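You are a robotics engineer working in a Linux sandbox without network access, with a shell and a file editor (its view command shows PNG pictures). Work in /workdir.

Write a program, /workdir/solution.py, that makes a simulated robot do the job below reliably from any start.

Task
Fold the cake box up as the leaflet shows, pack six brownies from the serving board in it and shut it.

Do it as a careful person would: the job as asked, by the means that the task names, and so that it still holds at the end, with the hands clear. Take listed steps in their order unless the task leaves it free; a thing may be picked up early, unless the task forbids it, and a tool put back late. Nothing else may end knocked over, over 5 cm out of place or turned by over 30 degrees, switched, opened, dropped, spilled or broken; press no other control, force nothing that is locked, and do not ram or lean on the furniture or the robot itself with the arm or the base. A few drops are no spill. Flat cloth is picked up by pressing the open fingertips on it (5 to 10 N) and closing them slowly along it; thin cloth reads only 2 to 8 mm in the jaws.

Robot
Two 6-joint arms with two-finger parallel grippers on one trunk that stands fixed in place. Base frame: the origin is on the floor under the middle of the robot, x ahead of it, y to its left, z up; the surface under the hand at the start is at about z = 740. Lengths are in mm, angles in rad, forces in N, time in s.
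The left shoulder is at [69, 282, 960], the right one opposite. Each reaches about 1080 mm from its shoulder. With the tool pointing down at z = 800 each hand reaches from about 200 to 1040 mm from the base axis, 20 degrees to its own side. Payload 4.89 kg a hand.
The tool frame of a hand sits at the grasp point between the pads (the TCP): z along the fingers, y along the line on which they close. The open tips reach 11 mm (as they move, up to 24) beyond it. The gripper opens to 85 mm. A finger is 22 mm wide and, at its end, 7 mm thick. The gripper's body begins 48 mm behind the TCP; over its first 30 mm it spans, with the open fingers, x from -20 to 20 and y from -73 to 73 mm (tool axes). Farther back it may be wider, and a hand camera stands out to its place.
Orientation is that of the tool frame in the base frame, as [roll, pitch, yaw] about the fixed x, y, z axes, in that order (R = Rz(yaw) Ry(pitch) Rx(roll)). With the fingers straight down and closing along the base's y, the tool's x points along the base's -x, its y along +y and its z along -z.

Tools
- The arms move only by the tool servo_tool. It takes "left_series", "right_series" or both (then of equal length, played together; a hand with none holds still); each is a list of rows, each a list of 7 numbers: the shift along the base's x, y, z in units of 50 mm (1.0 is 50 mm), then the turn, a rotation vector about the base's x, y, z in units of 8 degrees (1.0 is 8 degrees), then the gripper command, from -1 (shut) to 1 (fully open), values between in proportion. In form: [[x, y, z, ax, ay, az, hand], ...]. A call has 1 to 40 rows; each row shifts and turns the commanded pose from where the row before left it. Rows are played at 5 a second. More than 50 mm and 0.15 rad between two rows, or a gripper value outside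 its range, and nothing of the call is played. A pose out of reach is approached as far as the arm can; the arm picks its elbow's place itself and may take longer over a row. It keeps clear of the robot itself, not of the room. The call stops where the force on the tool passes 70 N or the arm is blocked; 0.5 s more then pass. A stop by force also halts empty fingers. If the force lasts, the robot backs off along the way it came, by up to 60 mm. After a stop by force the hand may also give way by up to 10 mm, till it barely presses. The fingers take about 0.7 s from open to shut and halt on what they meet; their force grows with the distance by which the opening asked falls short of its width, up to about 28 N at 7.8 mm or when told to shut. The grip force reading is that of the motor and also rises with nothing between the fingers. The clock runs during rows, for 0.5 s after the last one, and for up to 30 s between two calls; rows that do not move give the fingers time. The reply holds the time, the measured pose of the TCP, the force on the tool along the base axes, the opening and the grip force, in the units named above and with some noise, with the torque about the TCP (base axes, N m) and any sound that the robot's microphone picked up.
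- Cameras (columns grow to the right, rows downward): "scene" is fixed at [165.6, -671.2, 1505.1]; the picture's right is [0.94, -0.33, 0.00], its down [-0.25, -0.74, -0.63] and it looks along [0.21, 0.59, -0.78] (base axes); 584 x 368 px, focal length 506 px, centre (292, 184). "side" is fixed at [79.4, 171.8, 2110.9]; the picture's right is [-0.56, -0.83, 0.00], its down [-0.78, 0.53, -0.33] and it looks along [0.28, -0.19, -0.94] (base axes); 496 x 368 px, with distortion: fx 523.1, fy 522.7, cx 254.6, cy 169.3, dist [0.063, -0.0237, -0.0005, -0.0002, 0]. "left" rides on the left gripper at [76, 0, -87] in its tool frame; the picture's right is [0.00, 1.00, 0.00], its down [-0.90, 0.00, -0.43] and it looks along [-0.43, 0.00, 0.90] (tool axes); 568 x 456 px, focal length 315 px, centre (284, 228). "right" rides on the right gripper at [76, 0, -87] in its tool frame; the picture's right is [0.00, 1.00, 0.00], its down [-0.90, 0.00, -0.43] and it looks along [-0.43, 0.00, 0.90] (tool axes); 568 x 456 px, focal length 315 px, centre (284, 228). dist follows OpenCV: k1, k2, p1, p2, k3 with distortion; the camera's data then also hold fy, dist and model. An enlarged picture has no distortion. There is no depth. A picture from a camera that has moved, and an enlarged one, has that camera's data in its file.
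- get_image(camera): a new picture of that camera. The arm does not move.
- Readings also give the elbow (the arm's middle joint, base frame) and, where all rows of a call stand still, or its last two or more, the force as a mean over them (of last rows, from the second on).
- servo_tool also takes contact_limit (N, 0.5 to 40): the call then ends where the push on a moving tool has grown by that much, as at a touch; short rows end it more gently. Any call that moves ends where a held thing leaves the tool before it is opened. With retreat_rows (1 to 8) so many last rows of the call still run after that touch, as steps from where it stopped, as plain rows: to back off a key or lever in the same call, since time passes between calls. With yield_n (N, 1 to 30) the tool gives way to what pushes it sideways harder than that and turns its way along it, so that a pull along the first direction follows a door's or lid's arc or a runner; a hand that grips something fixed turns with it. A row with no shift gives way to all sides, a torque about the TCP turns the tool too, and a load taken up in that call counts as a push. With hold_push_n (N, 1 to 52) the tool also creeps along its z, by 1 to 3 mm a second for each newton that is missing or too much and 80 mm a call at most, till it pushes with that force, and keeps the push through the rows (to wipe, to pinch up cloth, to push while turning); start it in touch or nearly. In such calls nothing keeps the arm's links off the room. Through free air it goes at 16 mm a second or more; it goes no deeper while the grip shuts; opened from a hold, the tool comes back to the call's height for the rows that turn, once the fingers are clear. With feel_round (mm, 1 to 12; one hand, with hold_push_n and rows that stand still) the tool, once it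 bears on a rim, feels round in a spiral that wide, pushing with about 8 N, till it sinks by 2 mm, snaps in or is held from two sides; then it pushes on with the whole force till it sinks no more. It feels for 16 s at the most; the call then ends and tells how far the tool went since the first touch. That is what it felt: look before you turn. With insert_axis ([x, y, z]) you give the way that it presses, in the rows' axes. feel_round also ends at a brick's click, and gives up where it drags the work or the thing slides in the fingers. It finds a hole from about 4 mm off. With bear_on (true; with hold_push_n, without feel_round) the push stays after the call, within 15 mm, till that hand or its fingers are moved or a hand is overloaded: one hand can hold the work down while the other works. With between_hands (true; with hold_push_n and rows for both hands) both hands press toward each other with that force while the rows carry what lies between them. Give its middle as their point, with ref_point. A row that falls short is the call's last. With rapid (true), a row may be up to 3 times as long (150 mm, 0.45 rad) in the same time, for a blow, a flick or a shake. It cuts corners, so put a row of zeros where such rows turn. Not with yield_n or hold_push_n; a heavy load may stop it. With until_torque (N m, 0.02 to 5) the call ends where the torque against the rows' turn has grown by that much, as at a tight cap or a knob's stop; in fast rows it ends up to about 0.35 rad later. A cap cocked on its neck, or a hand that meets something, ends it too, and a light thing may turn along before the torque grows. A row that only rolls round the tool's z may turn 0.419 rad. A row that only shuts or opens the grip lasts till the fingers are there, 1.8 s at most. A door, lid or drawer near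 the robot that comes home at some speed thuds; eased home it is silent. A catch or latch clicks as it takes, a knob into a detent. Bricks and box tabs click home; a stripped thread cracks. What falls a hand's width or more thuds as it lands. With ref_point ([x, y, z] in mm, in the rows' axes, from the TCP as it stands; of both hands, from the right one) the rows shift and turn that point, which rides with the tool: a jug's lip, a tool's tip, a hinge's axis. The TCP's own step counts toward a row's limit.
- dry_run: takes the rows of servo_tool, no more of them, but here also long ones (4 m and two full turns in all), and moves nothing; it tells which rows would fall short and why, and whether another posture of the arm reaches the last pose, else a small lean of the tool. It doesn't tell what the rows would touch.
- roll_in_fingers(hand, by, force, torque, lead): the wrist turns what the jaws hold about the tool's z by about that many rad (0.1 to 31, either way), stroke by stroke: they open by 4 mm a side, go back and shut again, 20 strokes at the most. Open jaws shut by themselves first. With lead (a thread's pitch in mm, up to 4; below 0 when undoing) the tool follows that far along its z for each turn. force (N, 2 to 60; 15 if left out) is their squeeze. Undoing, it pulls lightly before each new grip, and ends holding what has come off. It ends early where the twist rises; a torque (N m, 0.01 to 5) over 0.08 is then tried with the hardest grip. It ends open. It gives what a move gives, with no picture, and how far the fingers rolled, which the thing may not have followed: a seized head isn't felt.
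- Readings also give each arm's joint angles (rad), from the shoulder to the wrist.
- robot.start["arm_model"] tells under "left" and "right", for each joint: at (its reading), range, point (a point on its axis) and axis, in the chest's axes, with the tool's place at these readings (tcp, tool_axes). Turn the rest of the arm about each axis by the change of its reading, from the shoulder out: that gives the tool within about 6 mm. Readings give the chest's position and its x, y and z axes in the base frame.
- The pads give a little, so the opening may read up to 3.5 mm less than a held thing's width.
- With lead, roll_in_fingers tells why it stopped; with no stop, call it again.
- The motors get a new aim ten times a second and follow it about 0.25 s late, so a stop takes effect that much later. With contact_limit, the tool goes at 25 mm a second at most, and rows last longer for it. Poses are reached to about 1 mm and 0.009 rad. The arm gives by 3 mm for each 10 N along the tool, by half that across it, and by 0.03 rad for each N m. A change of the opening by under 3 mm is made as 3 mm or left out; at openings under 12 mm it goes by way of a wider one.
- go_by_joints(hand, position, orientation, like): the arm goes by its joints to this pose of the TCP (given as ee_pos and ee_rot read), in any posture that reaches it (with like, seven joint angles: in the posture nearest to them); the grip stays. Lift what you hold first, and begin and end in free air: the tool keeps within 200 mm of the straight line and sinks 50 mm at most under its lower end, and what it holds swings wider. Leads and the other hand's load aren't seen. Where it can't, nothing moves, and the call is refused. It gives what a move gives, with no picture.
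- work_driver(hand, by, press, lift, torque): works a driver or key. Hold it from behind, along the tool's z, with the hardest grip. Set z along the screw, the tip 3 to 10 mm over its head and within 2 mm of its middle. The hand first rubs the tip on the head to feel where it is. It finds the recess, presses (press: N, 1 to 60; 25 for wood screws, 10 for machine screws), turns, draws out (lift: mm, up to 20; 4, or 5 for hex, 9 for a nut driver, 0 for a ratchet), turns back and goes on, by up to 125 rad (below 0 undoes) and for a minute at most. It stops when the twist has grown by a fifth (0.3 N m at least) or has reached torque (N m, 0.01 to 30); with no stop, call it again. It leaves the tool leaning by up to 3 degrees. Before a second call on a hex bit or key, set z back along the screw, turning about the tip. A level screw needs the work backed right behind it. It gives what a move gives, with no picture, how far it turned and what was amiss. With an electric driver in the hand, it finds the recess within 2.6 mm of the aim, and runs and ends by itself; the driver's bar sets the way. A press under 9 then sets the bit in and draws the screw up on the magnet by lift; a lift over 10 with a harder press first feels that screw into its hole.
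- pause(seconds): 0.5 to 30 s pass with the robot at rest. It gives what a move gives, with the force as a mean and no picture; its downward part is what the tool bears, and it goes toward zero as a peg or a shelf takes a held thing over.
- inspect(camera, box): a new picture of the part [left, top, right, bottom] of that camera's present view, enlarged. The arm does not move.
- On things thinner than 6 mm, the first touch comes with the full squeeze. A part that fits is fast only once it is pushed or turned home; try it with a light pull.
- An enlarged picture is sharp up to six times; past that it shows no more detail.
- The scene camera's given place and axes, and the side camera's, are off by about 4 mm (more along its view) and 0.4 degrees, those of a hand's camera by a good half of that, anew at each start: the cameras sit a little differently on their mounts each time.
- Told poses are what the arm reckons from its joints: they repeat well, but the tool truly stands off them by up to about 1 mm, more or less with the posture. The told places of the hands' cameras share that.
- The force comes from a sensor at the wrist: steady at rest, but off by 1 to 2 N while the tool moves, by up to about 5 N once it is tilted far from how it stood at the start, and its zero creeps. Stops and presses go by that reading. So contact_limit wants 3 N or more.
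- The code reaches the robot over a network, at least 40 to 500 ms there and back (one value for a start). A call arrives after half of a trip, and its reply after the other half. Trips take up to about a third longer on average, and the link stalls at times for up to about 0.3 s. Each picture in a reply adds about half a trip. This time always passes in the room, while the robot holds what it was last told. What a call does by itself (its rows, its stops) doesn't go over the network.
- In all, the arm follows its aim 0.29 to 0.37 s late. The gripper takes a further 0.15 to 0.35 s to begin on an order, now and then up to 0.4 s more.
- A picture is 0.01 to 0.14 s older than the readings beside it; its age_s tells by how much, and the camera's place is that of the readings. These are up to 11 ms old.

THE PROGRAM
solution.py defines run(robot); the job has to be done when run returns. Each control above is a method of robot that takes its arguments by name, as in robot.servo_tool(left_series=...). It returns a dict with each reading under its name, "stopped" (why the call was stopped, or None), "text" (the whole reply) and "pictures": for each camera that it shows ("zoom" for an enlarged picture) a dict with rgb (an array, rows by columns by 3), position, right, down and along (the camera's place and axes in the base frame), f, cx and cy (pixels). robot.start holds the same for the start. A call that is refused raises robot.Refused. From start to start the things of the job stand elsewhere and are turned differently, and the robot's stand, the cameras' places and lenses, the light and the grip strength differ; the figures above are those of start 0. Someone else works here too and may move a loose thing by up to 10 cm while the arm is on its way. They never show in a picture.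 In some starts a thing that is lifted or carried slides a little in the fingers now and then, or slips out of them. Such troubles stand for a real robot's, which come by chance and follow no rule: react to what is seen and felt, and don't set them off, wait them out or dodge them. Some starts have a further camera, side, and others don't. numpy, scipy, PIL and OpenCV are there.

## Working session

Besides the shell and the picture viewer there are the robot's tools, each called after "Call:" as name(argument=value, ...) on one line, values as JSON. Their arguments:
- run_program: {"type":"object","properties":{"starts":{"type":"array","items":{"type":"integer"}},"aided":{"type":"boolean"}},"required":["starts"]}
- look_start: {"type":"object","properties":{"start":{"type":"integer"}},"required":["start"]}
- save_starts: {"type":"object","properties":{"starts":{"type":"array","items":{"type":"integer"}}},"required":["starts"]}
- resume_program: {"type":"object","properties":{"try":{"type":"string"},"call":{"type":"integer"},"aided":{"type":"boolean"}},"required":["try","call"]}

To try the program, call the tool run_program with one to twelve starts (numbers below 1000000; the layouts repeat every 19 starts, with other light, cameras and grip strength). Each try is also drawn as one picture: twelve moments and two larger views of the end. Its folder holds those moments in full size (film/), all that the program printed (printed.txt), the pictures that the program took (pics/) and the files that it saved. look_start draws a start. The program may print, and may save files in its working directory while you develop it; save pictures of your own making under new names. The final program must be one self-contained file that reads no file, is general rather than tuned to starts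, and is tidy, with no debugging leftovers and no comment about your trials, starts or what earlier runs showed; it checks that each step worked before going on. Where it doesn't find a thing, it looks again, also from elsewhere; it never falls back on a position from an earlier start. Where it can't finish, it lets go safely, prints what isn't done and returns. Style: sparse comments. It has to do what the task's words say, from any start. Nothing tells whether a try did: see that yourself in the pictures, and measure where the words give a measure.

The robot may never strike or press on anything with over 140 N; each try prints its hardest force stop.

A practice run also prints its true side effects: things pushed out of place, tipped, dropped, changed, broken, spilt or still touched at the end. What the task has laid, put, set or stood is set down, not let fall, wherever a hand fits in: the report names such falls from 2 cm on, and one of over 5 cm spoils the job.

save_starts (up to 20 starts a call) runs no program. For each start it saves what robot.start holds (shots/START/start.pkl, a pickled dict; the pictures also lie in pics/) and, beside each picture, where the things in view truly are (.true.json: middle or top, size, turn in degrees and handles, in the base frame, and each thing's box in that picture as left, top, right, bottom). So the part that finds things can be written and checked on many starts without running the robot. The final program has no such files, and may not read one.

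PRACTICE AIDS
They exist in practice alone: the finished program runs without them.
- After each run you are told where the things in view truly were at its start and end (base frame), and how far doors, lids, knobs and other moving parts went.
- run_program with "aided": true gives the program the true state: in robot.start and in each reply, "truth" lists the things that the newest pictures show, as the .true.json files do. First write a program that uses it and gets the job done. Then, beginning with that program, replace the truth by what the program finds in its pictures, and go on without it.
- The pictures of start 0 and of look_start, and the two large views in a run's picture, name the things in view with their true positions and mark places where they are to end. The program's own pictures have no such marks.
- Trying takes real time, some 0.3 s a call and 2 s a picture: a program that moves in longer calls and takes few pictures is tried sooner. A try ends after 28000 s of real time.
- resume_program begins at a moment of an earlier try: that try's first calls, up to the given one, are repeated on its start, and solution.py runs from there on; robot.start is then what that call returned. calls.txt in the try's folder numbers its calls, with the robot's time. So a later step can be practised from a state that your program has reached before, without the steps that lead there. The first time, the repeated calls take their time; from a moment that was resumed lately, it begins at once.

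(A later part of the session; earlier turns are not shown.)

Call:
run_program(starts=[1091,2092,3093,4094,5095,6096,7097,8098,9099,10100,11101,12102])

```text
start 1091: the program ran to its end; ended at 1000 s after 376 calls; force stops 0; side effects: none; picture: runs/122_start1091/film.png
truly, at the start (base frame, mm): cake box middle [618.0, 30.0, 741.0], turned 125.0 degrees; brownie middle [895.0, 16.0, 759.0], turned -133.0 degrees; cake box inside top [616.0, 29.0, 743.0], turned 125.0 degrees; brownie middle [845.0, -36.0, 759.0], turned -140.0 degrees; brownie middle [739.0, -134.0, 759.0], turned -131.0 degrees; brownie middle [639.0, -238.0, 759.0], turned -134.0 degrees; brownie middle [795.0, -88.0, 759.0], turned -135.0 degrees; brownie middle [689.0, -186.0, 759.0], turned -138.0 degrees; cake box right front ear middle [649.0, 174.0, 741.0], turned to 0.0 degrees (shut 90.0, open 0.0); cake box right side middle [560.0, 113.0, 741.0], turned to 0.0 degrees (shut 90.0, open 0.0); cake box front wall middle [705.0, 90.0, 741.0], turned to -0.0 degrees (shut 90.0, open 0.0); cake box wall top middle [724.0, 103.0, 741.0], turned to 0.0 degrees (shut 90.0, open 0.0); cake box inner wall middle [742.0, 116.0, 741.0], turned to 0.0 degrees (shut 90.0, open 0.0); cake box right back ear middle [473.0, 53.0, 741.0], turned to 0.0 degrees (shut 90.0, open 0.0); cake box back wall middle [530.0, -31.0, 741.0], turned to -0.0 degrees (shut 90.0, open 0.0); cake box left lid wing middle [497.0, -165.0, 741.0], turned to 0.0 degrees (shut 90.0, open 0.0)
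truly, at the end (base frame, mm): cake box middle [681.0, 79.0, 741.0], turned 135.0 degrees; brownie middle [670.0, 134.0, 754.0], turned -134.0 degrees; cake box inside top [680.0, 77.0, 743.0], turned 135.0 degrees; brownie middle [704.0, 101.0, 754.0], turned -135.0 degrees; brownie middle [735.0, 68.0, 754.0], turned -134.0 degrees; brownie middle [692.0, 24.0, 754.0], turned -135.0 degrees; brownie middle [628.0, 90.0, 754.0], turned -135.0 degrees; brownie middle [660.0, 57.0, 754.0], turned -135.0 degrees
truly, parts that move: cake box right front ear turns from 90 (shut) to 0 (open) degrees: 0 at the start, -46.1 to 153.8 on the way, 89.5 at the end; cake box right side turns from 90 (shut) to 0 (open) degrees: 0 at the start, 0 to 151.1 on the way, 89.2 at the end; cake box front wall turns from 90 (shut) to 0 (open) degrees: -0 at the start, -0.1 to 91 on the way, 89.2 at the end; cake box wall top turns from 90 (shut) to 0 (open) degrees: 0 at the start, 0 to 105.6 on the way, 85.6 at the end; cake box inner wall turns from 90 (shut) to 0 (open) degrees: 0 at the start, -2 to 104.3 on the way, 93.3 at the end; cake box right back ear turns from 90 (shut) to 0 (open) degrees: 0 at the start, -46.1 to 157.5 on the way, 89.5 at the end; cake box back wall turns from 90 (shut) to 0 (open) degrees: -0 at the start, -0.3 to 90.6 on the way, 86.9 at the end; cake box left lid wing turns from 90 (shut) to 0 (open) degrees: 0 at the start, 0 to 172 on the way, 92.9 at the end
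The box is folded, packed with six brownies and shut.

start 2092: the program ran to its end; ended at 921 s after 355 calls; force stops 0; side effects: none; picture: runs/122_start2092/film.png
truly, at the start (base frame, mm): cake box middle [568.0, 36.0, 741.0], turned 102.0 degrees; brownie middle [892.0, 58.0, 759.0], turned -134.0 degrees; cake box inside top [566.0, 36.0, 743.0], turned 102.0 degrees; brownie middle [791.0, -45.0, 759.0], turned -136.0 degrees; brownie middle [842.0, 7.0, 759.0], turned -141.0 degrees; brownie middle [734.0, -89.0, 759.0], turned -132.0 degrees; brownie middle [632.0, -191.0, 759.0], turned -135.0 degrees; brownie middle [683.0, -140.0, 759.0], turned -139.0 degrees; cake box right side middle [547.0, 136.0, 741.0], turned to 0.0 degrees (shut 90.0, open 0.0); cake box right front ear middle [652.0, 157.0, 741.0], turned to 0.0 degrees (shut 90.0, open 0.0); cake box front wall middle [672.0, 58.0, 741.0], turned to -0.0 degrees (shut 90.0, open 0.0); cake box wall top middle [694.0, 63.0, 741.0], turned to -0.0 degrees (shut 90.0, open 0.0); cake box inner wall middle [716.0, 67.0, 741.0], turned to -0.0 degrees (shut 90.0, open 0.0); cake box right back ear middle [444.0, 114.0, 741.0], turned to 0.0 degrees (shut 90.0, open 0.0); cake box back wall middle [464.0, 15.0, 741.0], turned to -0.0 degrees (shut 90.0, open 0.0); cake box left side middle [588.0, -63.0, 741.0], turned to 0.0 degrees (shut 90.0, open 0.0)
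truly, at the end (base frame, mm): cake box middle [656.0, 101.0, 741.0], turned 134.0 degrees; brownie middle [647.0, 155.0, 754.0], turned -136.0 degrees; cake box inside top [655.0, 100.0, 743.0], turned 134.0 degrees; brownie middle [677.0, 122.0, 754.0], turned -136.0 degrees; brownie middle [709.0, 89.0, 754.0], turned -136.0 degrees; brownie middle [603.0, 113.0, 754.0], turned -136.0 degrees; brownie middle [632.0, 80.0, 754.0], turned -136.0 degrees; brownie middle [665.0, 46.0, 754.0], turned -136.0 degrees
truly, parts that move: cake box right side turns from 90 (shut) to 0 (open) degrees: 0 at the start, 0 to 154.1 on the way, 89.2 at the end; cake box right front ear turns from 90 (shut) to 0 (open) degrees: 0 at the start, -56.4 to 157.2 on the way, 89.5 at the end; cake box front wall turns from 90 (shut) to 0 (open) degrees: -0 at the start, -0.1 to 90.6 on the way, 89.2 at the end; cake box wall top turns from 90 (shut) to 0 (open) degrees: -0 at the start, -0 to 98.7 on the way, 86.6 at the end; cake box inner wall turns from 90 (shut) to 0 (open) degrees: -0 at the start, -2.7 to 100.1 on the way, 92.3 at the end; cake box right back ear turns from 90 (shut) to 0 (open) degrees: 0 at the start, -56.3 to 157.6 on the way, 89.4 at the end; cake box back wall turns from 90 (shut) to 0 (open) degrees: -0 at the start, -0.2 to 90.6 on the way, 86.9 at the end; cake box left side turns from 90 (shut) to 0 (open) degrees: 0 at the start, 0 to 147.1 on the way, 89.2 at the end
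The box is folded, packed with six brownies and shut.

start 3093: the program ran to its end; ended at 915 s after 353 calls; force stops 0; side effects: none; picture: runs/122_start3093/film.png
truly, at the start (base frame, mm): cake box middle [693.0, 57.0, 742.0], turned 135.0 degrees; brownie middle [793.0, -106.0, 759.0], turned -131.0 degrees; cake box inside top [692.0, 56.0, 743.0], turned 135.0 degrees; brownie middle [695.0, -212.0, 759.0], turned -134.0 degrees; brownie middle [650.0, -267.0, 759.0], turned -130.0 degrees; brownie middle [741.0, -156.0, 759.0], turned -127.0 degrees; brownie middle [884.0, 6.0, 759.0], turned -129.0 degrees; brownie middle [839.0, -50.0, 759.0], turned -136.0 degrees; cake box right side middle [622.0, 129.0, 742.0], turned to -0.0 degrees (shut 90.0, open 0.0); cake box right front ear middle [699.0, 204.0, 742.0], turned to -0.0 degrees (shut 90.0, open 0.0); cake box front wall middle [769.0, 131.0, 742.0], turned to -0.0 degrees (shut 90.0, open 0.0); cake box right back ear middle [547.0, 55.0, 742.0], turned to 0.0 degrees (shut 90.0, open 0.0); cake box wall top middle [785.0, 147.0, 742.0], turned to 0.0 degrees (shut 90.0, open 0.0); cake box inner wall middle [801.0, 163.0, 742.0], turned to 0.0 degrees (shut 90.0, open 0.0); cake box back wall middle [617.0, -18.0, 742.0], turned to -0.1 degrees (shut 90.0, open 0.0); cake box left side middle [764.0, -15.0, 742.0], turned to -0.0 degrees (shut 90.0, open 0.0)
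truly, at the end (base frame, mm): cake box middle [683.0, 71.0, 741.0], turned 140.0 degrees; brownie middle [665.0, 121.0, 754.0], turned -130.0 degrees; cake box inside top [682.0, 69.0, 743.0], turned 140.0 degrees; brownie middle [702.0, 91.0, 754.0], turned -129.0 degrees; brownie middle [736.0, 63.0, 754.0], turned -130.0 degrees; brownie middle [626.0, 76.0, 754.0], turned -129.0 degrees; brownie middle [661.0, 46.0, 754.0], turned -130.0 degrees; brownie middle [698.0, 17.0, 754.0], turned -130.0 degrees
truly, parts that move: cake box right side turns from 90 (shut) to 0 (open) degrees: -0 at the start, -0 to 147.5 on the way, 89.1 at the end; cake box right front ear turns from 90 (shut) to 0 (open) degrees: -0 at the start, -31.1 to 157.9 on the way, 89.5 at the end; cake box front wall turns from 90 (shut) to 0 (open) degrees: -0 at the start, -0.1 to 91.7 on the way, 89.3 at the end; cake box right back ear turns from 90 (shut) to 0 (open) degrees: 0 at the start, -31.1 to 156.3 on the way, 89.5 at the end; cake box wall top turns from 90 (shut) to 0 (open) degrees: 0 at the start, 0 to 108 on the way, 79.4 at the end; cake box inner wall turns from 90 (shut) to 0 (open) degrees: 0 at the start, -2.2 to 110.5 on the way, 99.4 at the end; cake box back wall turns from 90 (shut) to 0 (open) degrees: -0.1 at the start, -0.1 to 90.6 on the way, 86.8 at the end; cake box left side turns from 90 (shut) to 0 (open) degrees: -0 at the start, -0 to 146.7 on the way, 89.1 at the end
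The box is folded, packed with six brownies and shut.

start 4094: the program ran to its end; ended at 910 s after 355 calls; force stops 0; side effects: none; picture: runs/122_start4094/film.png
truly, at the start (base frame, mm): cake box middle [500.0, 1.0, 741.0], turned 141.0 degrees; brownie middle [531.0, -291.0, 759.0], turned -136.0 degrees; cake box inside top [499.0, 0.0, 743.0], turned 141.0 degrees; brownie middle [692.0, -147.0, 759.0], turned -137.0 degrees; brownie middle [583.0, -240.0, 759.0], turned -140.0 degrees; brownie middle [796.0, -47.0, 759.0], turned -135.0 degrees; brownie middle [744.0, -97.0, 759.0], turned -142.0 degrees; brownie middle [634.0, -190.0, 759.0], turned -133.0 degrees; leaflet middle [807.0, -335.0, 873.0], turned -140.0 degrees; cake box wall top middle [582.0, 101.0, 741.0], turned to 0.0 degrees (shut 90.0, open 0.0); cake box right front ear middle [490.0, 148.0, 741.0], turned to 0.0 degrees (shut 90.0, open 0.0); cake box inner wall middle [596.0, 119.0, 741.0], turned to 0.0 degrees (shut 90.0, open 0.0); cake box front wall middle [568.0, 84.0, 741.0], turned to -0.0 degrees (shut 90.0, open 0.0); serving board middle [665.0, -170.0, 744.0], turned -138.0 degrees; cake box right side middle [422.0, 65.0, 741.0], turned to 0.0 degrees (shut 90.0, open 0.0); cake box left front ear middle [646.0, 21.0, 741.0], turned to 0.0 degrees (shut 90.0, open 0.0)
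truly, at the end (base frame, mm): cake box middle [660.0, 90.0, 741.0], turned 134.0 degrees; brownie middle [649.0, 145.0, 754.0], turned -136.0 degrees; cake box inside top [658.0, 89.0, 743.0], turned 134.0 degrees; brownie middle [680.0, 110.0, 754.0], turned -136.0 degrees; brownie middle [712.0, 79.0, 754.0], turned -136.0 degrees; brownie middle [605.0, 103.0, 754.0], turned -136.0 degrees; brownie middle [638.0, 69.0, 754.0], turned -136.0 degrees; brownie middle [669.0, 36.0, 754.0], turned -136.0 degrees; leaflet middle [807.0, -335.0, 873.0], turned -140.0 degrees; serving board middle [665.0, -170.0, 744.0], turned -138.0 degrees
truly, parts that move: cake box wall top turns from 90 (shut) to 0 (open) degrees: 0 at the start, 0 to 101.4 on the way, 91.1 at the end; cake box right front ear turns from 90 (shut) to 0 (open) degrees: 0 at the start, -49.5 to 158 on the way, 89.5 at the end; cake box inner wall turns from 90 (shut) to 0 (open) degrees: 0 at the start, -1.8 to 103.1 on the way, 87.8 at the end; cake box front wall turns from 90 (shut) to 0 (open) degrees: -0 at the start, -0.1 to 91 on the way, 89.2 at the end; cake box right side turns from 90 (shut) to 0 (open) degrees: 0 at the start, 0 to 152.1 on the way, 89.2 at the end; cake box left front ear turns from 90 (shut) to 0 (open) degrees: 0 at the start, -27.6 to 153.1 on the way, 89.5 at the end; cake box left lid wing turns from 90 (shut) to 0 (open) degrees: 0 at the start, 0 to 172 on the way, 92.5 at the end; cake box left back ear turns from 90 (shut) to 0 (open) degrees: 0 at the start, -27.6 to 154.6 on the way, 89.3 at the end
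The box is folded, packed with six brownies and shut.

start 5095: the program ran to its end; ended at 907 s after 353 calls; force stops 0; side effects: none; picture: runs/122_start5095/film.png
truly, at the start (base frame, mm): cake box middle [659.0, 134.0, 741.0], turned 113.0 degrees; brownie middle [728.0, -92.0, 759.0], turned -136.0 degrees; cake box inside top [658.0, 133.0, 743.0], turned 113.0 degrees; brownie middle [671.0, -136.0, 759.0], turned -132.0 degrees; brownie middle [779.0, -40.0, 759.0], turned -141.0 degrees; brownie middle [569.0, -238.0, 759.0], turned -135.0 degrees; brownie middle [620.0, -187.0, 759.0], turned -139.0 degrees; brownie middle [830.0, 11.0, 759.0], turned -134.0 degrees; cake box right back ear middle [523.0, 186.0, 741.0], turned to 0.0 degrees (shut 90.0, open 0.0); cake box right side middle [620.0, 227.0, 741.0], turned to 0.0 degrees (shut 90.0, open 0.0); cake box back wall middle [562.0, 93.0, 741.0], turned to -0.0 degrees (shut 90.0, open 0.0); cake box right lid wing middle [430.0, 137.0, 741.0], turned to 0.0 degrees (shut 90.0, open 0.0); leaflet middle [879.0, -260.0, 873.0], turned -141.0 degrees; cake box lid middle [469.0, 53.0, 741.0], turned to 0.0 degrees (shut 90.0, open 0.0); cake box right front ear middle [719.0, 269.0, 741.0], turned to 0.0 degrees (shut 90.0, open 0.0); cake box left back ear middle [602.0, 0.0, 741.0], turned to 0.0 degrees (shut 90.0, open 0.0)
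truly, at the end (base frame, mm): cake box middle [654.0, 110.0, 741.0], turned 135.0 degrees; brownie middle [643.0, 165.0, 754.0], turned -136.0 degrees; cake box inside top [653.0, 109.0, 743.0], turned 135.0 degrees; brownie middle [676.0, 131.0, 754.0], turned -136.0 degrees; brownie middle [708.0, 99.0, 754.0], turned -136.0 degrees; brownie middle [600.0, 121.0, 754.0], turned -136.0 degrees; brownie middle [632.0, 87.0, 754.0], turned -136.0 degrees; brownie middle [663.0, 56.0, 754.0], turned -136.0 degrees
truly, parts that move: cake box right back ear turns from 90 (shut) to 0 (open) degrees: 0 at the start, -43.1 to 156.2 on the way, 89.3 at the end; cake box right side turns from 90 (shut) to 0 (open) degrees: 0 at the start, 0 to 150.4 on the way, 89.2 at the end; cake box back wall turns from 90 (shut) to 0 (open) degrees: -0 at the start, -0.1 to 90.6 on the way, 86.8 at the end; cake box right lid wing turns from 90 (shut) to 0 (open) degrees: 0 at the start, 0 to 172 on the way, 92.1 at the end; cake box lid turns from 90 (shut) to 0 (open) degrees: 0 at the start, -0.6 to 94.3 on the way, 94.3 at the end; cake box right front ear turns from 90 (shut) to 0 (open) degrees: 0 at the start, -43.2 to 159.9 on the way, 89.5 at the end; cake box left back ear turns from 90 (shut) to 0 (open) degrees: 0 at the start, -28.7 to 155.3 on the way, 89.3 at the end; cake box lid flap turns from 90 (shut) to 0 (open) degrees: 0 at the start, 0 to 102.8 on the way, 85 at the end
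The box is folded, packed with six brownies and shut.

start 6096: the program ran to its end; ended at 915 s after 353 calls; force stops 0; side effects: none; picture: runs/122_start6096/film.png
truly, at the start (base frame, mm): cake box middle [670.0, 213.0, 742.0], turned -47.0 degrees; brownie middle [837.0, 91.0, 759.0], turned -138.0 degrees; cake box inside top [671.0, 214.0, 743.0], turned -47.0 degrees; brownie middle [639.0, -117.0, 759.0], turned -132.0 degrees; brownie middle [885.0, 145.0, 759.0], turned -131.0 degrees; brownie middle [687.0, -64.0, 759.0], turned -136.0 degrees; brownie middle [735.0, -10.0, 759.0], turned -129.0 degrees; brownie middle [789.0, 38.0, 759.0], turned -133.0 degrees; cake box left back ear middle [678.0, 359.0, 742.0], turned to 0.0 degrees (shut 90.0, open 0.0); cake box left side middle [601.0, 287.0, 742.0], turned to -0.0 degrees (shut 90.0, open 0.0); cake box back wall middle [747.0, 286.0, 742.0], turned to -0.1 degrees (shut 90.0, open 0.0); cake box left lid wing middle [760.0, 424.0, 741.0], turned to 0.0 degrees (shut 90.0, open 0.0); cake box lid middle [821.0, 356.0, 741.0], turned to 0.1 degrees (shut 90.0, open 0.0); cake box left front ear middle [523.0, 213.0, 742.0], turned to -0.0 degrees (shut 90.0, open 0.0); cake box right back ear middle [816.0, 212.0, 742.0], turned to 0.0 degrees (shut 90.0, open 0.0); cake box front wall middle [593.0, 140.0, 742.0], turned to -0.0 degrees (shut 90.0, open 0.0)
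truly, at the end (base frame, mm): cake box middle [605.0, 129.0, 741.0], turned -45.0 degrees; brownie middle [554.0, 143.0, 754.0], turned -135.0 degrees; cake box inside top [607.0, 130.0, 743.0], turned -45.0 degrees; brownie middle [586.0, 110.0, 754.0], turned -135.0 degrees; brownie middle [618.0, 78.0, 754.0], turned -135.0 degrees; brownie middle [597.0, 185.0, 754.0], turned -135.0 degrees; brownie middle [628.0, 154.0, 754.0], turned -135.0 degrees; brownie middle [660.0, 119.0, 754.0], turned -136.0 degrees; cake box left back ear middle [623.0, 230.0, 761.0], turned to 89.2 degrees (shut 90.0, open 0.0); cake box left lid wing middle [555.0, 187.0, 765.0], turned to 92.7 degrees (shut 90.0, open 0.0); cake box left side middle [548.0, 187.0, 761.0], turned to 89.1 degrees (shut 90.0, open 0.0)
truly, parts that move: cake box left back ear turns from 90 (shut) to 0 (open) degrees: 0 at the start, -36.6 to 155.3 on the way, 89.2 at the end; cake box left side turns from 90 (shut) to 0 (open) degrees: -0 at the start, -0 to 148.8 on the way, 89.1 at the end; cake box back wall turns from 90 (shut) to 0 (open) degrees: -0.1 at the start, -0.3 to 90.6 on the way, 86.8 at the end; cake box left lid wing turns from 90 (shut) to 0 (open) degrees: 0 at the start, 0 to 172 on the way, 92.7 at the end; cake box lid turns from 90 (shut) to 0 (open) degrees: 0.1 at the start, -0.6 to 93.8 on the way, 93.8 at the end; cake box left front ear turns from 90 (shut) to 0 (open) degrees: -0 at the start, -36.7 to 155 on the way, 89.5 at the end; cake box right back ear turns from 90 (shut) to 0 (open) degrees: 0 at the start, -50.4 to 157.3 on the way, 89.2 at the end; cake box front wall turns from 90 (shut) to 0 (open) degrees: -0 at the start, -0 to 91.2 on the way, 89.2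 at the end
The box is folded, packed with six brownies and shut.

start 7097: the program ran to its end; ended at 1075 s after 376 calls; force stops 0; side effects: none; picture: runs/122_start7097/film.png
truly, at the start (base frame, mm): cake box middle [617.0, 173.0, 742.0], turned -67.0 degrees; brownie middle [739.0, 25.0, 759.0], turned 43.0 degrees; cake box inside top [619.0, 174.0, 743.0], turned -67.0 degrees; brownie middle [788.0, 77.0, 759.0], turned 47.0 degrees; brownie middle [690.0, -28.0, 759.0], turned 50.0 degrees; brownie middle [635.0, -75.0, 759.0], turned 46.0 degrees; brownie middle [536.0, -180.0, 759.0], turned 48.0 degrees; brownie middle [586.0, -127.0, 759.0], turned 41.0 degrees; leaflet middle [760.0, -198.0, 873.0], turned -136.0 degrees; cake box left side middle [578.0, 266.0, 742.0], turned to -0.0 degrees (shut 90.0, open 0.0); cake box front wall middle [519.0, 132.0, 742.0], turned to -0.0 degrees (shut 90.0, open 0.0); cake box back wall middle [715.0, 214.0, 742.0], turned to -0.1 degrees (shut 90.0, open 0.0); cake box left back ear middle [675.0, 307.0, 742.0], turned to 0.0 degrees (shut 90.0, open 0.0); cake box left front ear middle [479.0, 224.0, 742.0], turned to -0.0 degrees (shut 90.0, open 0.0); cake box right side middle [657.0, 80.0, 742.0], turned to -0.0 degrees (shut 90.0, open 0.0); cake box wall top middle [498.0, 123.0, 742.0], turned to 0.0 degrees (shut 90.0, open 0.0)
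truly, at the end (base frame, mm): cake box middle [527.0, 88.0, 741.0], turned -46.0 degrees; brownie middle [474.0, 102.0, 754.0], turned 43.0 degrees; cake box inside top [529.0, 89.0, 743.0], turned -46.0 degrees; brownie middle [505.0, 68.0, 754.0], turned 44.0 degrees; brownie middle [538.0, 35.0, 754.0], turned 44.0 degrees; brownie middle [518.0, 144.0, 754.0], turned 43.0 degrees; brownie middle [550.0, 110.0, 754.0], turned 44.0 degrees; brownie middle [581.0, 76.0, 754.0], turned 43.0 degrees; cake box left back ear middle [547.0, 188.0, 761.0], turned to 89.2 degrees (shut 90.0, open 0.0); cake box left lid wing middle [478.0, 146.0, 765.0], turned to 93.4 degrees (shut 90.0, open 0.0); cake box left side middle [471.0, 147.0, 761.0], turned to 89.7 degrees (shut 90.0, open 0.0); leaflet middle [760.0, -198.0, 873.0], turned -136.0 degrees; cake box back wall middle [591.0, 148.0, 761.0], turned to 86.8 degrees (shut 90.0, open 0.0); cake box lid middle [533.0, 93.0, 779.0], turned to 93.9 degrees (shut 90.0, open 0.0); cake box right front ear middle [507.0, -11.0, 761.0], turned to 89.5 degrees (shut 90.0, open 0.0)
truly, parts that move: cake box left side turns from 90 (shut) to 0 (open) degrees: -0 at the start, -0 to 153.8 on the way, 89.7 at the end; cake box front wall turns from 90 (shut) to 0 (open) degrees: -0 at the start, -0.1 to 90.7 on the way, 89.2 at the end; cake box back wall turns from 90 (shut) to 0 (open) degrees: -0.1 at the start, -0.4 to 90.6 on the way, 86.8 at the end; cake box left back ear turns from 90 (shut) to 0 (open) degrees: 0 at the start, -55.8 to 159.3 on the way, 89.2 at the end; cake box left front ear turns from 90 (shut) to 0 (open) degrees: -0 at the start, -55.8 to 157.3 on the way, 89.5 at the end; cake box right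 side turns from 90 (shut) to 0 (open) degrees: -0 at the start, -0 to 151.5 on the way, 89.4 at the end; cake box wall top turns from 90 (shut) to 0 (open) degrees: 0 at the start, 0 to 103.7 on the way, 92.3 at the end; cake box right front ear turns from 90 (shut) to 0 (open) degrees: -0 at the start, -48.1 to 157 on the way, 89.5 at the end
The box is folded, packed with six brownies and shut.

start 8098: the program ran to its end; ended at 988 s after 418 calls; force stops 0; side effects: none; picture: runs/122_start8098/film.png
truly, at the start (base frame, mm): cake box middle [506.0, -78.0, 741.0], turned 174.0 degrees; brownie middle [724.0, 91.0, 759.0], turned -87.0 degrees; cake box inside top [506.0, -79.0, 743.0], turned 174.0 degrees; brownie middle [760.0, -195.0, 759.0], turned -81.0 degrees; brownie middle [735.0, 20.0, 759.0], turned -82.0 degrees; brownie middle [713.0, 162.0, 759.0], turned -80.0 degrees; brownie middle [738.0, -52.0, 759.0], turned -78.0 degrees; brownie middle [749.0, -124.0, 759.0], turned -85.0 degrees; cake box left lid wing middle [577.0, -295.0, 741.0], turned to 0.0 degrees (shut 90.0, open 0.0); cake box lid middle [486.0, -284.0, 741.0], turned to 0.0 degrees (shut 90.0, open 0.0); cake box back wall middle [496.0, -183.0, 741.0], turned to -0.0 degrees (shut 90.0, open 0.0); cake box left back ear middle [596.0, -192.0, 741.0], turned to 0.0 degrees (shut 90.0, open 0.0); cake box lid flap middle [476.0, -380.0, 741.0], turned to 0.0 degrees (shut 90.0, open 0.0); cake box right lid wing middle [394.0, -277.0, 741.0], turned to 0.0 degrees (shut 90.0, open 0.0); cake box inner wall middle [521.0, 73.0, 741.0], turned to 0.0 degrees (shut 90.0, open 0.0); cake box right back ear middle [395.0, -173.0, 741.0], turned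 to 0.0 degrees (shut 90.0, open 0.0)
truly, at the end (base frame, mm): cake box middle [542.0, -25.0, 741.0], turned -171.0 degrees; brownie middle [490.0, -3.0, 754.0], turned -81.0 degrees; cake box inside top [542.0, -26.0, 743.0], turned -171.0 degrees; brownie middle [537.0, 4.0, 754.0], turned -81.0 degrees; brownie middle [583.0, 11.0, 754.0], turned -81.0 degrees; brownie middle [502.0, -65.0, 754.0], turned -81.0 degrees; brownie middle [548.0, -55.0, 754.0], turned -80.0 degrees; brownie middle [592.0, -47.0, 754.0], turned -81.0 degrees; cake box lid flap middle [550.0, -74.0, 939.0], turned to 28.4 degrees (shut 90.0, open 0.0); cake box lid middle [555.0, -109.0, 850.0], turned to 54.7 degrees (shut 90.0, open 0.0); cake box left lid wing middle [628.0, -82.0, 848.0], turned to 91.9 degrees (shut 90.0, open 0.0); cake box right lid wing middle [477.0, -106.0, 848.0], turned to 91.8 degrees (shut 90.0, open 0.0); cake box wall top middle [529.0, 58.0, 780.0], turned to 90.9 degrees (shut 90.0, open 0.0); cake box left side middle [623.0, -12.0, 761.0], turned to 89.0 degrees (shut 90.0, open 0.0); cake box inner wall middle [529.0, 54.0, 761.0], turned to 88.0 degrees (shut 90.0, open 0.0); cake box right side middle [461.0, -37.0, 761.0], turned to 89.0 degrees (shut 90.0, open 0.0)
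truly, parts that move: cake box left lid wing turns from 90 (shut) to 0 (open) degrees: 0 at the start, 0 to 172 on the way, 91.9 at the end; cake box lid turns from 90 (shut) to 0 (open) degrees: 0 at the start, -1.3 to 89.6 on the way, 54.7 at the end; cake box back wall turns from 90 (shut) to 0 (open) degrees: -0 at the start, -0.2 to 90.7 on the way, 62.5 at the end; cake box left back ear turns from 90 (shut) to 0 (open) degrees: 0 at the start, -38.1 to 151.7 on the way, 86.9 at the end; cake box lid flap turns from 90 (shut) to 0 (open) degrees: 0 at the start, 0 to 99.7 on the way, 28.4 at the end; cake box right lid wing turns from 90 (shut) to 0 (open) degrees: 0 at the start, 0 to 172 on the way, 91.8 at the end; cake box inner wall turns from 90 (shut) to 0 (open) degrees: 0 at the start, -2.2 to 109.7 on the way, 88 at the end; cake box right back ear turns from 90 (shut) to 0 (open) degrees: 0 at the start, -25.2 to 157.9 on the way, 86.9 at the end
Stopped, as the lid did not stay shut. Not done: shutting the box.

start 9099: the program ran to its end; ended at 957 s after 376 calls; force stops 0; side effects: none; picture: runs/122_start9099/film.png
truly, at the start (base frame, mm): cake box middle [638.0, 193.0, 741.0], turned 146.0 degrees; brownie middle [771.0, 7.0, 759.0], turned -137.0 degrees; cake box inside top [637.0, 192.0, 743.0], turned 146.0 degrees; brownie middle [626.0, -152.0, 759.0], turned -135.0 degrees; brownie middle [818.0, 62.0, 759.0], turned -130.0 degrees; brownie middle [725.0, -48.0, 759.0], turned -132.0 degrees; brownie middle [672.0, -97.0, 759.0], turned -128.0 degrees; brownie middle [579.0, -207.0, 759.0], turned -131.0 degrees; cake box right side middle [554.0, 250.0, 741.0], turned to 0.0 degrees (shut 90.0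, open 0.0); cake box right back ear middle [495.0, 163.0, 741.0], turned to 0.0 degrees (shut 90.0, open 0.0); cake box back wall middle [578.0, 105.0, 741.0], turned to -0.0 degrees (shut 90.0, open 0.0); cake box right front ear middle [615.0, 339.0, 741.0], turned to 0.0 degrees (shut 90.0, open 0.0); cake box front wall middle [698.0, 281.0, 741.0], turned to -0.0 degrees (shut 90.0, open 0.0); cake box lid flap middle [467.0, -58.0, 741.0], turned to 0.0 degrees (shut 90.0, open 0.0); cake box right lid wing middle [444.0, 71.0, 741.0], turned to 0.0 degrees (shut 90.0, open 0.0); cake box left side middle [722.0, 136.0, 741.0], turned to 0.0 degrees (shut 90.0, open 0.0)
truly, at the end (base frame, mm): cake box middle [631.0, 143.0, 741.0], turned 140.0 degrees; brownie middle [616.0, 197.0, 754.0], turned -130.0 degrees; cake box inside top [630.0, 142.0, 743.0], turned 140.0 degrees; brownie middle [651.0, 166.0, 754.0], turned -130.0 degrees; brownie middle [685.0, 137.0, 754.0], turned -130.0 degrees; brownie middle [577.0, 149.0, 754.0], turned -130.0 degrees; brownie middle [611.0, 120.0, 754.0], turned -130.0 degrees; brownie middle [646.0, 90.0, 754.0], turned -130.0 degrees; cake box right front ear middle [641.0, 244.0, 761.0], turned to 89.5 degrees (shut 90.0, open 0.0); cake box right side middle [568.0, 196.0, 761.0], turned to 89.3 degrees (shut 90.0, open 0.0); cake box right lid wing middle [569.0, 189.0, 765.0], turned to 92.3 degrees (shut 90.0, open 0.0)
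truly, parts that move: cake box right side turns from 90 (shut) to 0 (open) degrees: 0 at the start, 0 to 149.3 on the way, 89.3 at the end; cake box right back ear turns from 90 (shut) to 0 (open) degrees: 0 at the start, -38.4 to 155.6 on the way, 89.2 at the end; cake box back wall turns from 90 (shut) to 0 (open) degrees: -0 at the start, -0.1 to 90.6 on the way, 86.8 at the end; cake box right front ear turns from 90 (shut) to 0 (open) degrees: 0 at the start, -38.5 to 155.9 on the way, 89.5 at the end; cake box front wall turns from 90 (shut) to 0 (open) degrees: -0 at the start, -0.1 to 91.7 on the way, 89.2 at the end; cake box lid flap turns from 90 (shut) to 0 (open) degrees: 0 at the start, 0 to 102.6 on the way, 85.4 at the end; cake box right lid wing turns from 90 (shut) to 0 (open) degrees: 0 at the start, 0 to 172 on the way, 92.3 at the end; cake box left side turns from 90 (shut) to 0 (open) degrees: 0 at the start, 0 to 146.9 on the way, 89.3 at the end
The box is folded, packed with six brownies and shut.

start 10100: the program ran to its end; ended at 925 s after 358 calls; force stops 0; side effects: none; picture: runs/122_start10100/film.png
truly, at the start (base frame, mm): cake box middle [423.0, -108.0, 741.0], turned -147.0 degrees; brownie middle [634.0, 180.0, 759.0], turned -83.0 degrees; cake box inside top [424.0, -109.0, 743.0], turned -147.0 degrees; brownie middle [664.0, -178.0, 759.0], turned -84.0 degrees; brownie middle [648.0, -35.0, 759.0], turned -81.0 degrees; brownie middle [649.0, 37.0, 759.0], turned -85.0 degrees; brownie middle [656.0, -107.0, 759.0], turned -88.0 degrees; brownie middle [642.0, 109.0, 759.0], turned -90.0 degrees; snowman head middle [653.0, 413.0, 767.0], turned -90.0 degrees; fir tree middle [749.0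, 438.0, 790.0], turned -90.0 degrees; fence panel middle [705.0, 438.0, 766.0], turned -90.0 degrees; snowman body middle [653.0, 463.0, 766.0], turned -90.0 degrees; cake box lid middle [537.0, -281.0, 741.0], turned to 0.0 degrees (shut 90.0, open 0.0); cake box lid flap middle [590.0, -361.0, 741.0], turned to 0.0 degrees (shut 90.0, open 0.0); cake box right lid wing middle [462.0, -334.0, 741.0], turned to 0.0 degrees (shut 90.0, open 0.0); wafer roll middle [595.0, 485.0, 762.0], turned 0.0 degrees
truly, at the end (base frame, mm): cake box middle [458.0, -4.0, 741.0], turned -175.0 degrees; brownie middle [409.0, 21.0, 754.0], turned -85.0 degrees; cake box inside top [458.0, -6.0, 743.0], turned -175.0 degrees; brownie middle [456.0, 25.0, 754.0], turned -85.0 degrees; brownie middle [501.0, 29.0, 754.0], turned -85.0 degrees; brownie middle [416.0, -40.0, 754.0], turned -85.0 degrees; brownie middle [460.0, -36.0, 754.0], turned -85.0 degrees; brownie middle [506.0, -31.0, 754.0], turned -85.0 degrees; snowman head middle [653.0, 413.0, 767.0], turned -90.0 degrees; wafer roll middle [595.0, 485.0, 762.0], turned 0.0 degrees; snowman body middle [653.0, 463.0, 766.0], turned -90.0 degrees; cake box wall top middle [450.0, 79.0, 780.0], turned to 93.3 degrees (shut 90.0, open 0.0); candy stick middle [653.0, 511.0, 776.0], turned -90.0 degrees; cake box back wall middle [466.0, -92.0, 761.0], turned to 86.8 degrees (shut 90.0, open 0.0); cake box front wall middle [450.0, 82.0, 761.0], turned to 89.2 degrees (shut 90.0, open 0.0); cake box right back ear middle [407.0, -93.0, 761.0], turned to 89.2 degrees (shut 90.0, open 0.0)
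truly, parts that move: cake box lid turns from 90 (shut) to 0 (open) degrees: 0 at the start, -0.6 to 93.6 on the way, 93.6 at the end; cake box lid flap turns from 90 (shut) to 0 (open) degrees: 0 at the start, 0 to 101.6 on the way, 85.6 at the end; cake box right lid wing turns from 90 (shut) to 0 (open) degrees: 0 at the start, 0 to 172 on the way, 93 at the end; cake box left lid wing turns from 90 (shut) to 0 (open) degrees: 0 at the start, 0 to 172 on the way, 93.1 at the end; cake box back wall turns from 90 (shut) to 0 (open) degrees: -0 at the start, -0.4 to 90.6 on the way, 86.8 at the end; cake box right back ear turns from 90 (shut) to 0 (open) degrees: 0 at the start, -28.1 to 153.9 on the way, 89.2 at the end; cake box left back ear turns from 90 (shut) to 0 (open) degrees: 0 at the start, -31.7 to 158.8 on the way, 89.2 at the end; cake box right side turns from 90 (shut) to 0 (open) degrees: 0 at the start, 0 to 146.7 on the way, 89.4 at the end
The box is folded, packed with six brownies and shut.

start 11101: the program ran to its end; ended at 904 s after 353 calls; force stops 0; side effects: none; picture: runs/122_start11101/film.png
truly, at the start (base frame, mm): cake box middle [694.0, 187.0, 741.0], turned 137.0 degrees; brownie middle [669.0, -123.0, 759.0], turned -137.0 degrees; cake box inside top [693.0, 186.0, 743.0], turned 137.0 degrees; brownie middle [821.0, 31.0, 759.0], turned -139.0 degrees; brownie middle [869.0, 84.0, 759.0], turned -132.0 degrees; brownie middle [620.0, -176.0, 759.0], turned -133.0 degrees; brownie middle [717.0, -69.0, 759.0], turned -130.0 degrees; brownie middle [772.0, -22.0, 759.0], turned -134.0 degrees; cake box right back ear middle [548.0, 178.0, 741.0], turned to 0.0 degrees (shut 90.0, open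 0.0); cake box right side middle [619.0, 256.0, 741.0], turned to 0.0 degrees (shut 90.0, open 0.0); cake box back wall middle [622.0, 109.0, 741.0], turned to -0.0 degrees (shut 90.0, open 0.0); cake box right lid wing middle [484.0, 95.0, 741.0], turned to 0.0 degrees (shut 90.0, open 0.0); cake box right front ear middle [692.0, 335.0, 741.0], turned to 0.0 degrees (shut 90.0, open 0.0); cake box lid flap middle [489.0, -37.0, 741.0], turned to 0.0 degrees (shut 90.0, open 0.0); cake box lid middle [554.0, 35.0, 741.0], turned to 0.0 degrees (shut 90.0, open 0.0); cake box front wall middle [766.0, 266.0, 741.0], turned to -0.0 degrees (shut 90.0, open 0.0)
truly, at the end (base frame, mm): cake box middle [646.0, 129.0, 741.0], turned 138.0 degrees; brownie middle [630.0, 181.0, 754.0], turned -132.0 degrees; cake box inside top [645.0, 128.0, 743.0], turned 138.0 degrees; brownie middle [665.0, 150.0, 754.0], turned -132.0 degrees; brownie middle [699.0, 119.0, 754.0], turned -132.0 degrees; brownie middle [590.0, 136.0, 754.0], turned -132.0 degrees; brownie middle [625.0, 106.0, 754.0], turned -132.0 degrees; brownie middle [658.0, 74.0, 754.0], turned -132.0 degrees; cake box right front ear middle [659.0, 229.0, 761.0], turned to 89.5 degrees (shut 90.0, open 0.0); cake box right side middle [585.0, 184.0, 761.0], turned to 89.2 degrees (shut 90.0, open 0.0); cake box right lid wing middle [586.0, 176.0, 764.0], turned to 92.2 degrees (shut 90.0, open 0.0)
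truly, parts that move: cake box right back ear turns from 90 (shut) to 0 (open) degrees: 0 at the start, -44.4 to 154.5 on the way, 89.5 at the end; cake box right side turns from 90 (shut) to 0 (open) degrees: 0 at the start, 0 to 150.8 on the way, 89.2 at the end; cake box back wall turns from 90 (shut) to 0 (open) degrees: -0 at the start, -0.1 to 90.6 on the way, 86.9 at the end; cake box right lid wing turns from 90 (shut) to 0 (open) degrees: 0 at the start, 0 to 172 on the way, 92.2 at the end; cake box right front ear turns from 90 (shut) to 0 (open) degrees: 0 at the start, -44.4 to 158.2 on the way, 89.5 at the end; cake box lid flap turns from 90 (shut) to 0 (open) degrees: 0 at the start, 0 to 98.9 on the way, 85.2 at the end; cake box lid turns from 90 (shut) to 0 (open) degrees: 0 at the start, -0.6 to 94.2 on the way, 94.2 at the end; cake box front wall turns from 90 (shut) to 0 (open) degrees: -0 at the start, -0.1 to 90.7 on the way, 89.2 at the end
The box is folded, packed with six brownies and shut.

start 12102: the program ran to its end; ended at 939 s after 372 calls; force stops 0; side effects: none; picture: runs/122_start12102/film.png
truly, at the start (base frame, mm): cake box middle [719.0, 202.0, 742.0], turned 123.0 degrees; brownie middle [907.0, 145.0, 759.0], turned -133.0 degrees; cake box inside top [717.0, 201.0, 743.0], turned 123.0 degrees; brownie middle [650.0, -108.0, 759.0], turned -134.0 degrees; brownie middle [750.0, -4.0, 759.0], turned -131.0 degrees; brownie middle [857.0, 93.0, 759.0], turned -140.0 degrees; brownie middle [807.0, 41.0, 759.0], turned -135.0 degrees; brownie middle [700.0, -56.0, 759.0], turned -138.0 degrees; cake box right back ear middle [575.0, 229.0, 742.0], turned to 0.0 degrees (shut 90.0, open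 0.0); leaflet middle [904.0, -187.0, 873.0], turned -154.0 degrees; cake box right lid wing middle [493.0, 165.0, 742.0], turned to 0.0 degrees (shut 90.0, open 0.0); cake box right side middle [664.0, 287.0, 742.0], turned to -0.0 degrees (shut 90.0, open 0.0); cake box left lid wing middle [593.0, 11.0, 741.0], turned to 0.0 degrees (shut 90.0, open 0.0); cake box back wall middle [630.0, 144.0, 742.0], turned to -0.1 degrees (shut 90.0, open 0.0); cake box lid middle [545.0, 89.0, 741.0], turned to 0.1 degrees (shut 90.0, open 0.0); cake box right front ear middle [754.0, 345.0, 742.0], turned to -0.0 degrees (shut 90.0, open 0.0)
truly, at the end (base frame, mm): cake box middle [654.0, 168.0, 741.0], turned 136.0 degrees; brownie middle [641.0, 221.0, 754.0], turned -134.0 degrees; cake box inside top [653.0, 166.0, 743.0], turned 136.0 degrees; brownie middle [674.0, 189.0, 754.0], turned -134.0 degrees; brownie middle [707.0, 156.0, 754.0], turned -134.0 degrees; brownie middle [599.0, 176.0, 754.0], turned -134.0 degrees; brownie middle [632.0, 144.0, 754.0], turned -134.0 degrees; brownie middle [665.0, 113.0, 754.0], turned -134.0 degrees; cake box right side middle [595.0, 225.0, 761.0], turned to 89.2 degrees (shut 90.0, open 0.0); cake box right lid wing middle [596.0, 217.0, 764.0], turned to 92.1 degrees (shut 90.0, open 0.0); cake box right front ear middle [671.0, 268.0, 761.0], turned to 89.5 degrees (shut 90.0, open 0.0)
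truly, parts that move: cake box right back ear turns from 90 (shut) to 0 (open) degrees: 0 at the start, -53.5 to 157.5 on the way, 89.5 at the end; cake box right lid wing turns from 90 (shut) to 0 (open) degrees: 0 at the start, 0 to 172 on the way, 92.1 at the end; cake box right side turns from 90 (shut) to 0 (open) degrees: -0 at the start, -0 to 153.2 on the way, 89.2 at the end; cake box left lid wing turns from 90 (shut) to 0 (open) degrees: 0 at the start, 0 to 172 on the way, 92.5 at the end; cake box back wall turns from 90 (shut) to 0 (open) degrees: -0.1 at the start, -0.1 to 90.6 on the way, 86.9 at the end; cake box lid turns from 90 (shut) to 0 (open) degrees: 0.1 at the start, -0.6 to 94.2 on the way, 94.2 at the end; cake box right front ear turns from 90 (shut) to 0 (open) degrees: -0 at the start, -53.5 to 156.8 on the way, 89.5 at the end; cake box lid flap turns from 90 (shut) to 0 (open) degrees: 0 at the start, 0 to 105.7 on the way, 85.1 at the end
The box is folded, packed with six brownies and shut.
```

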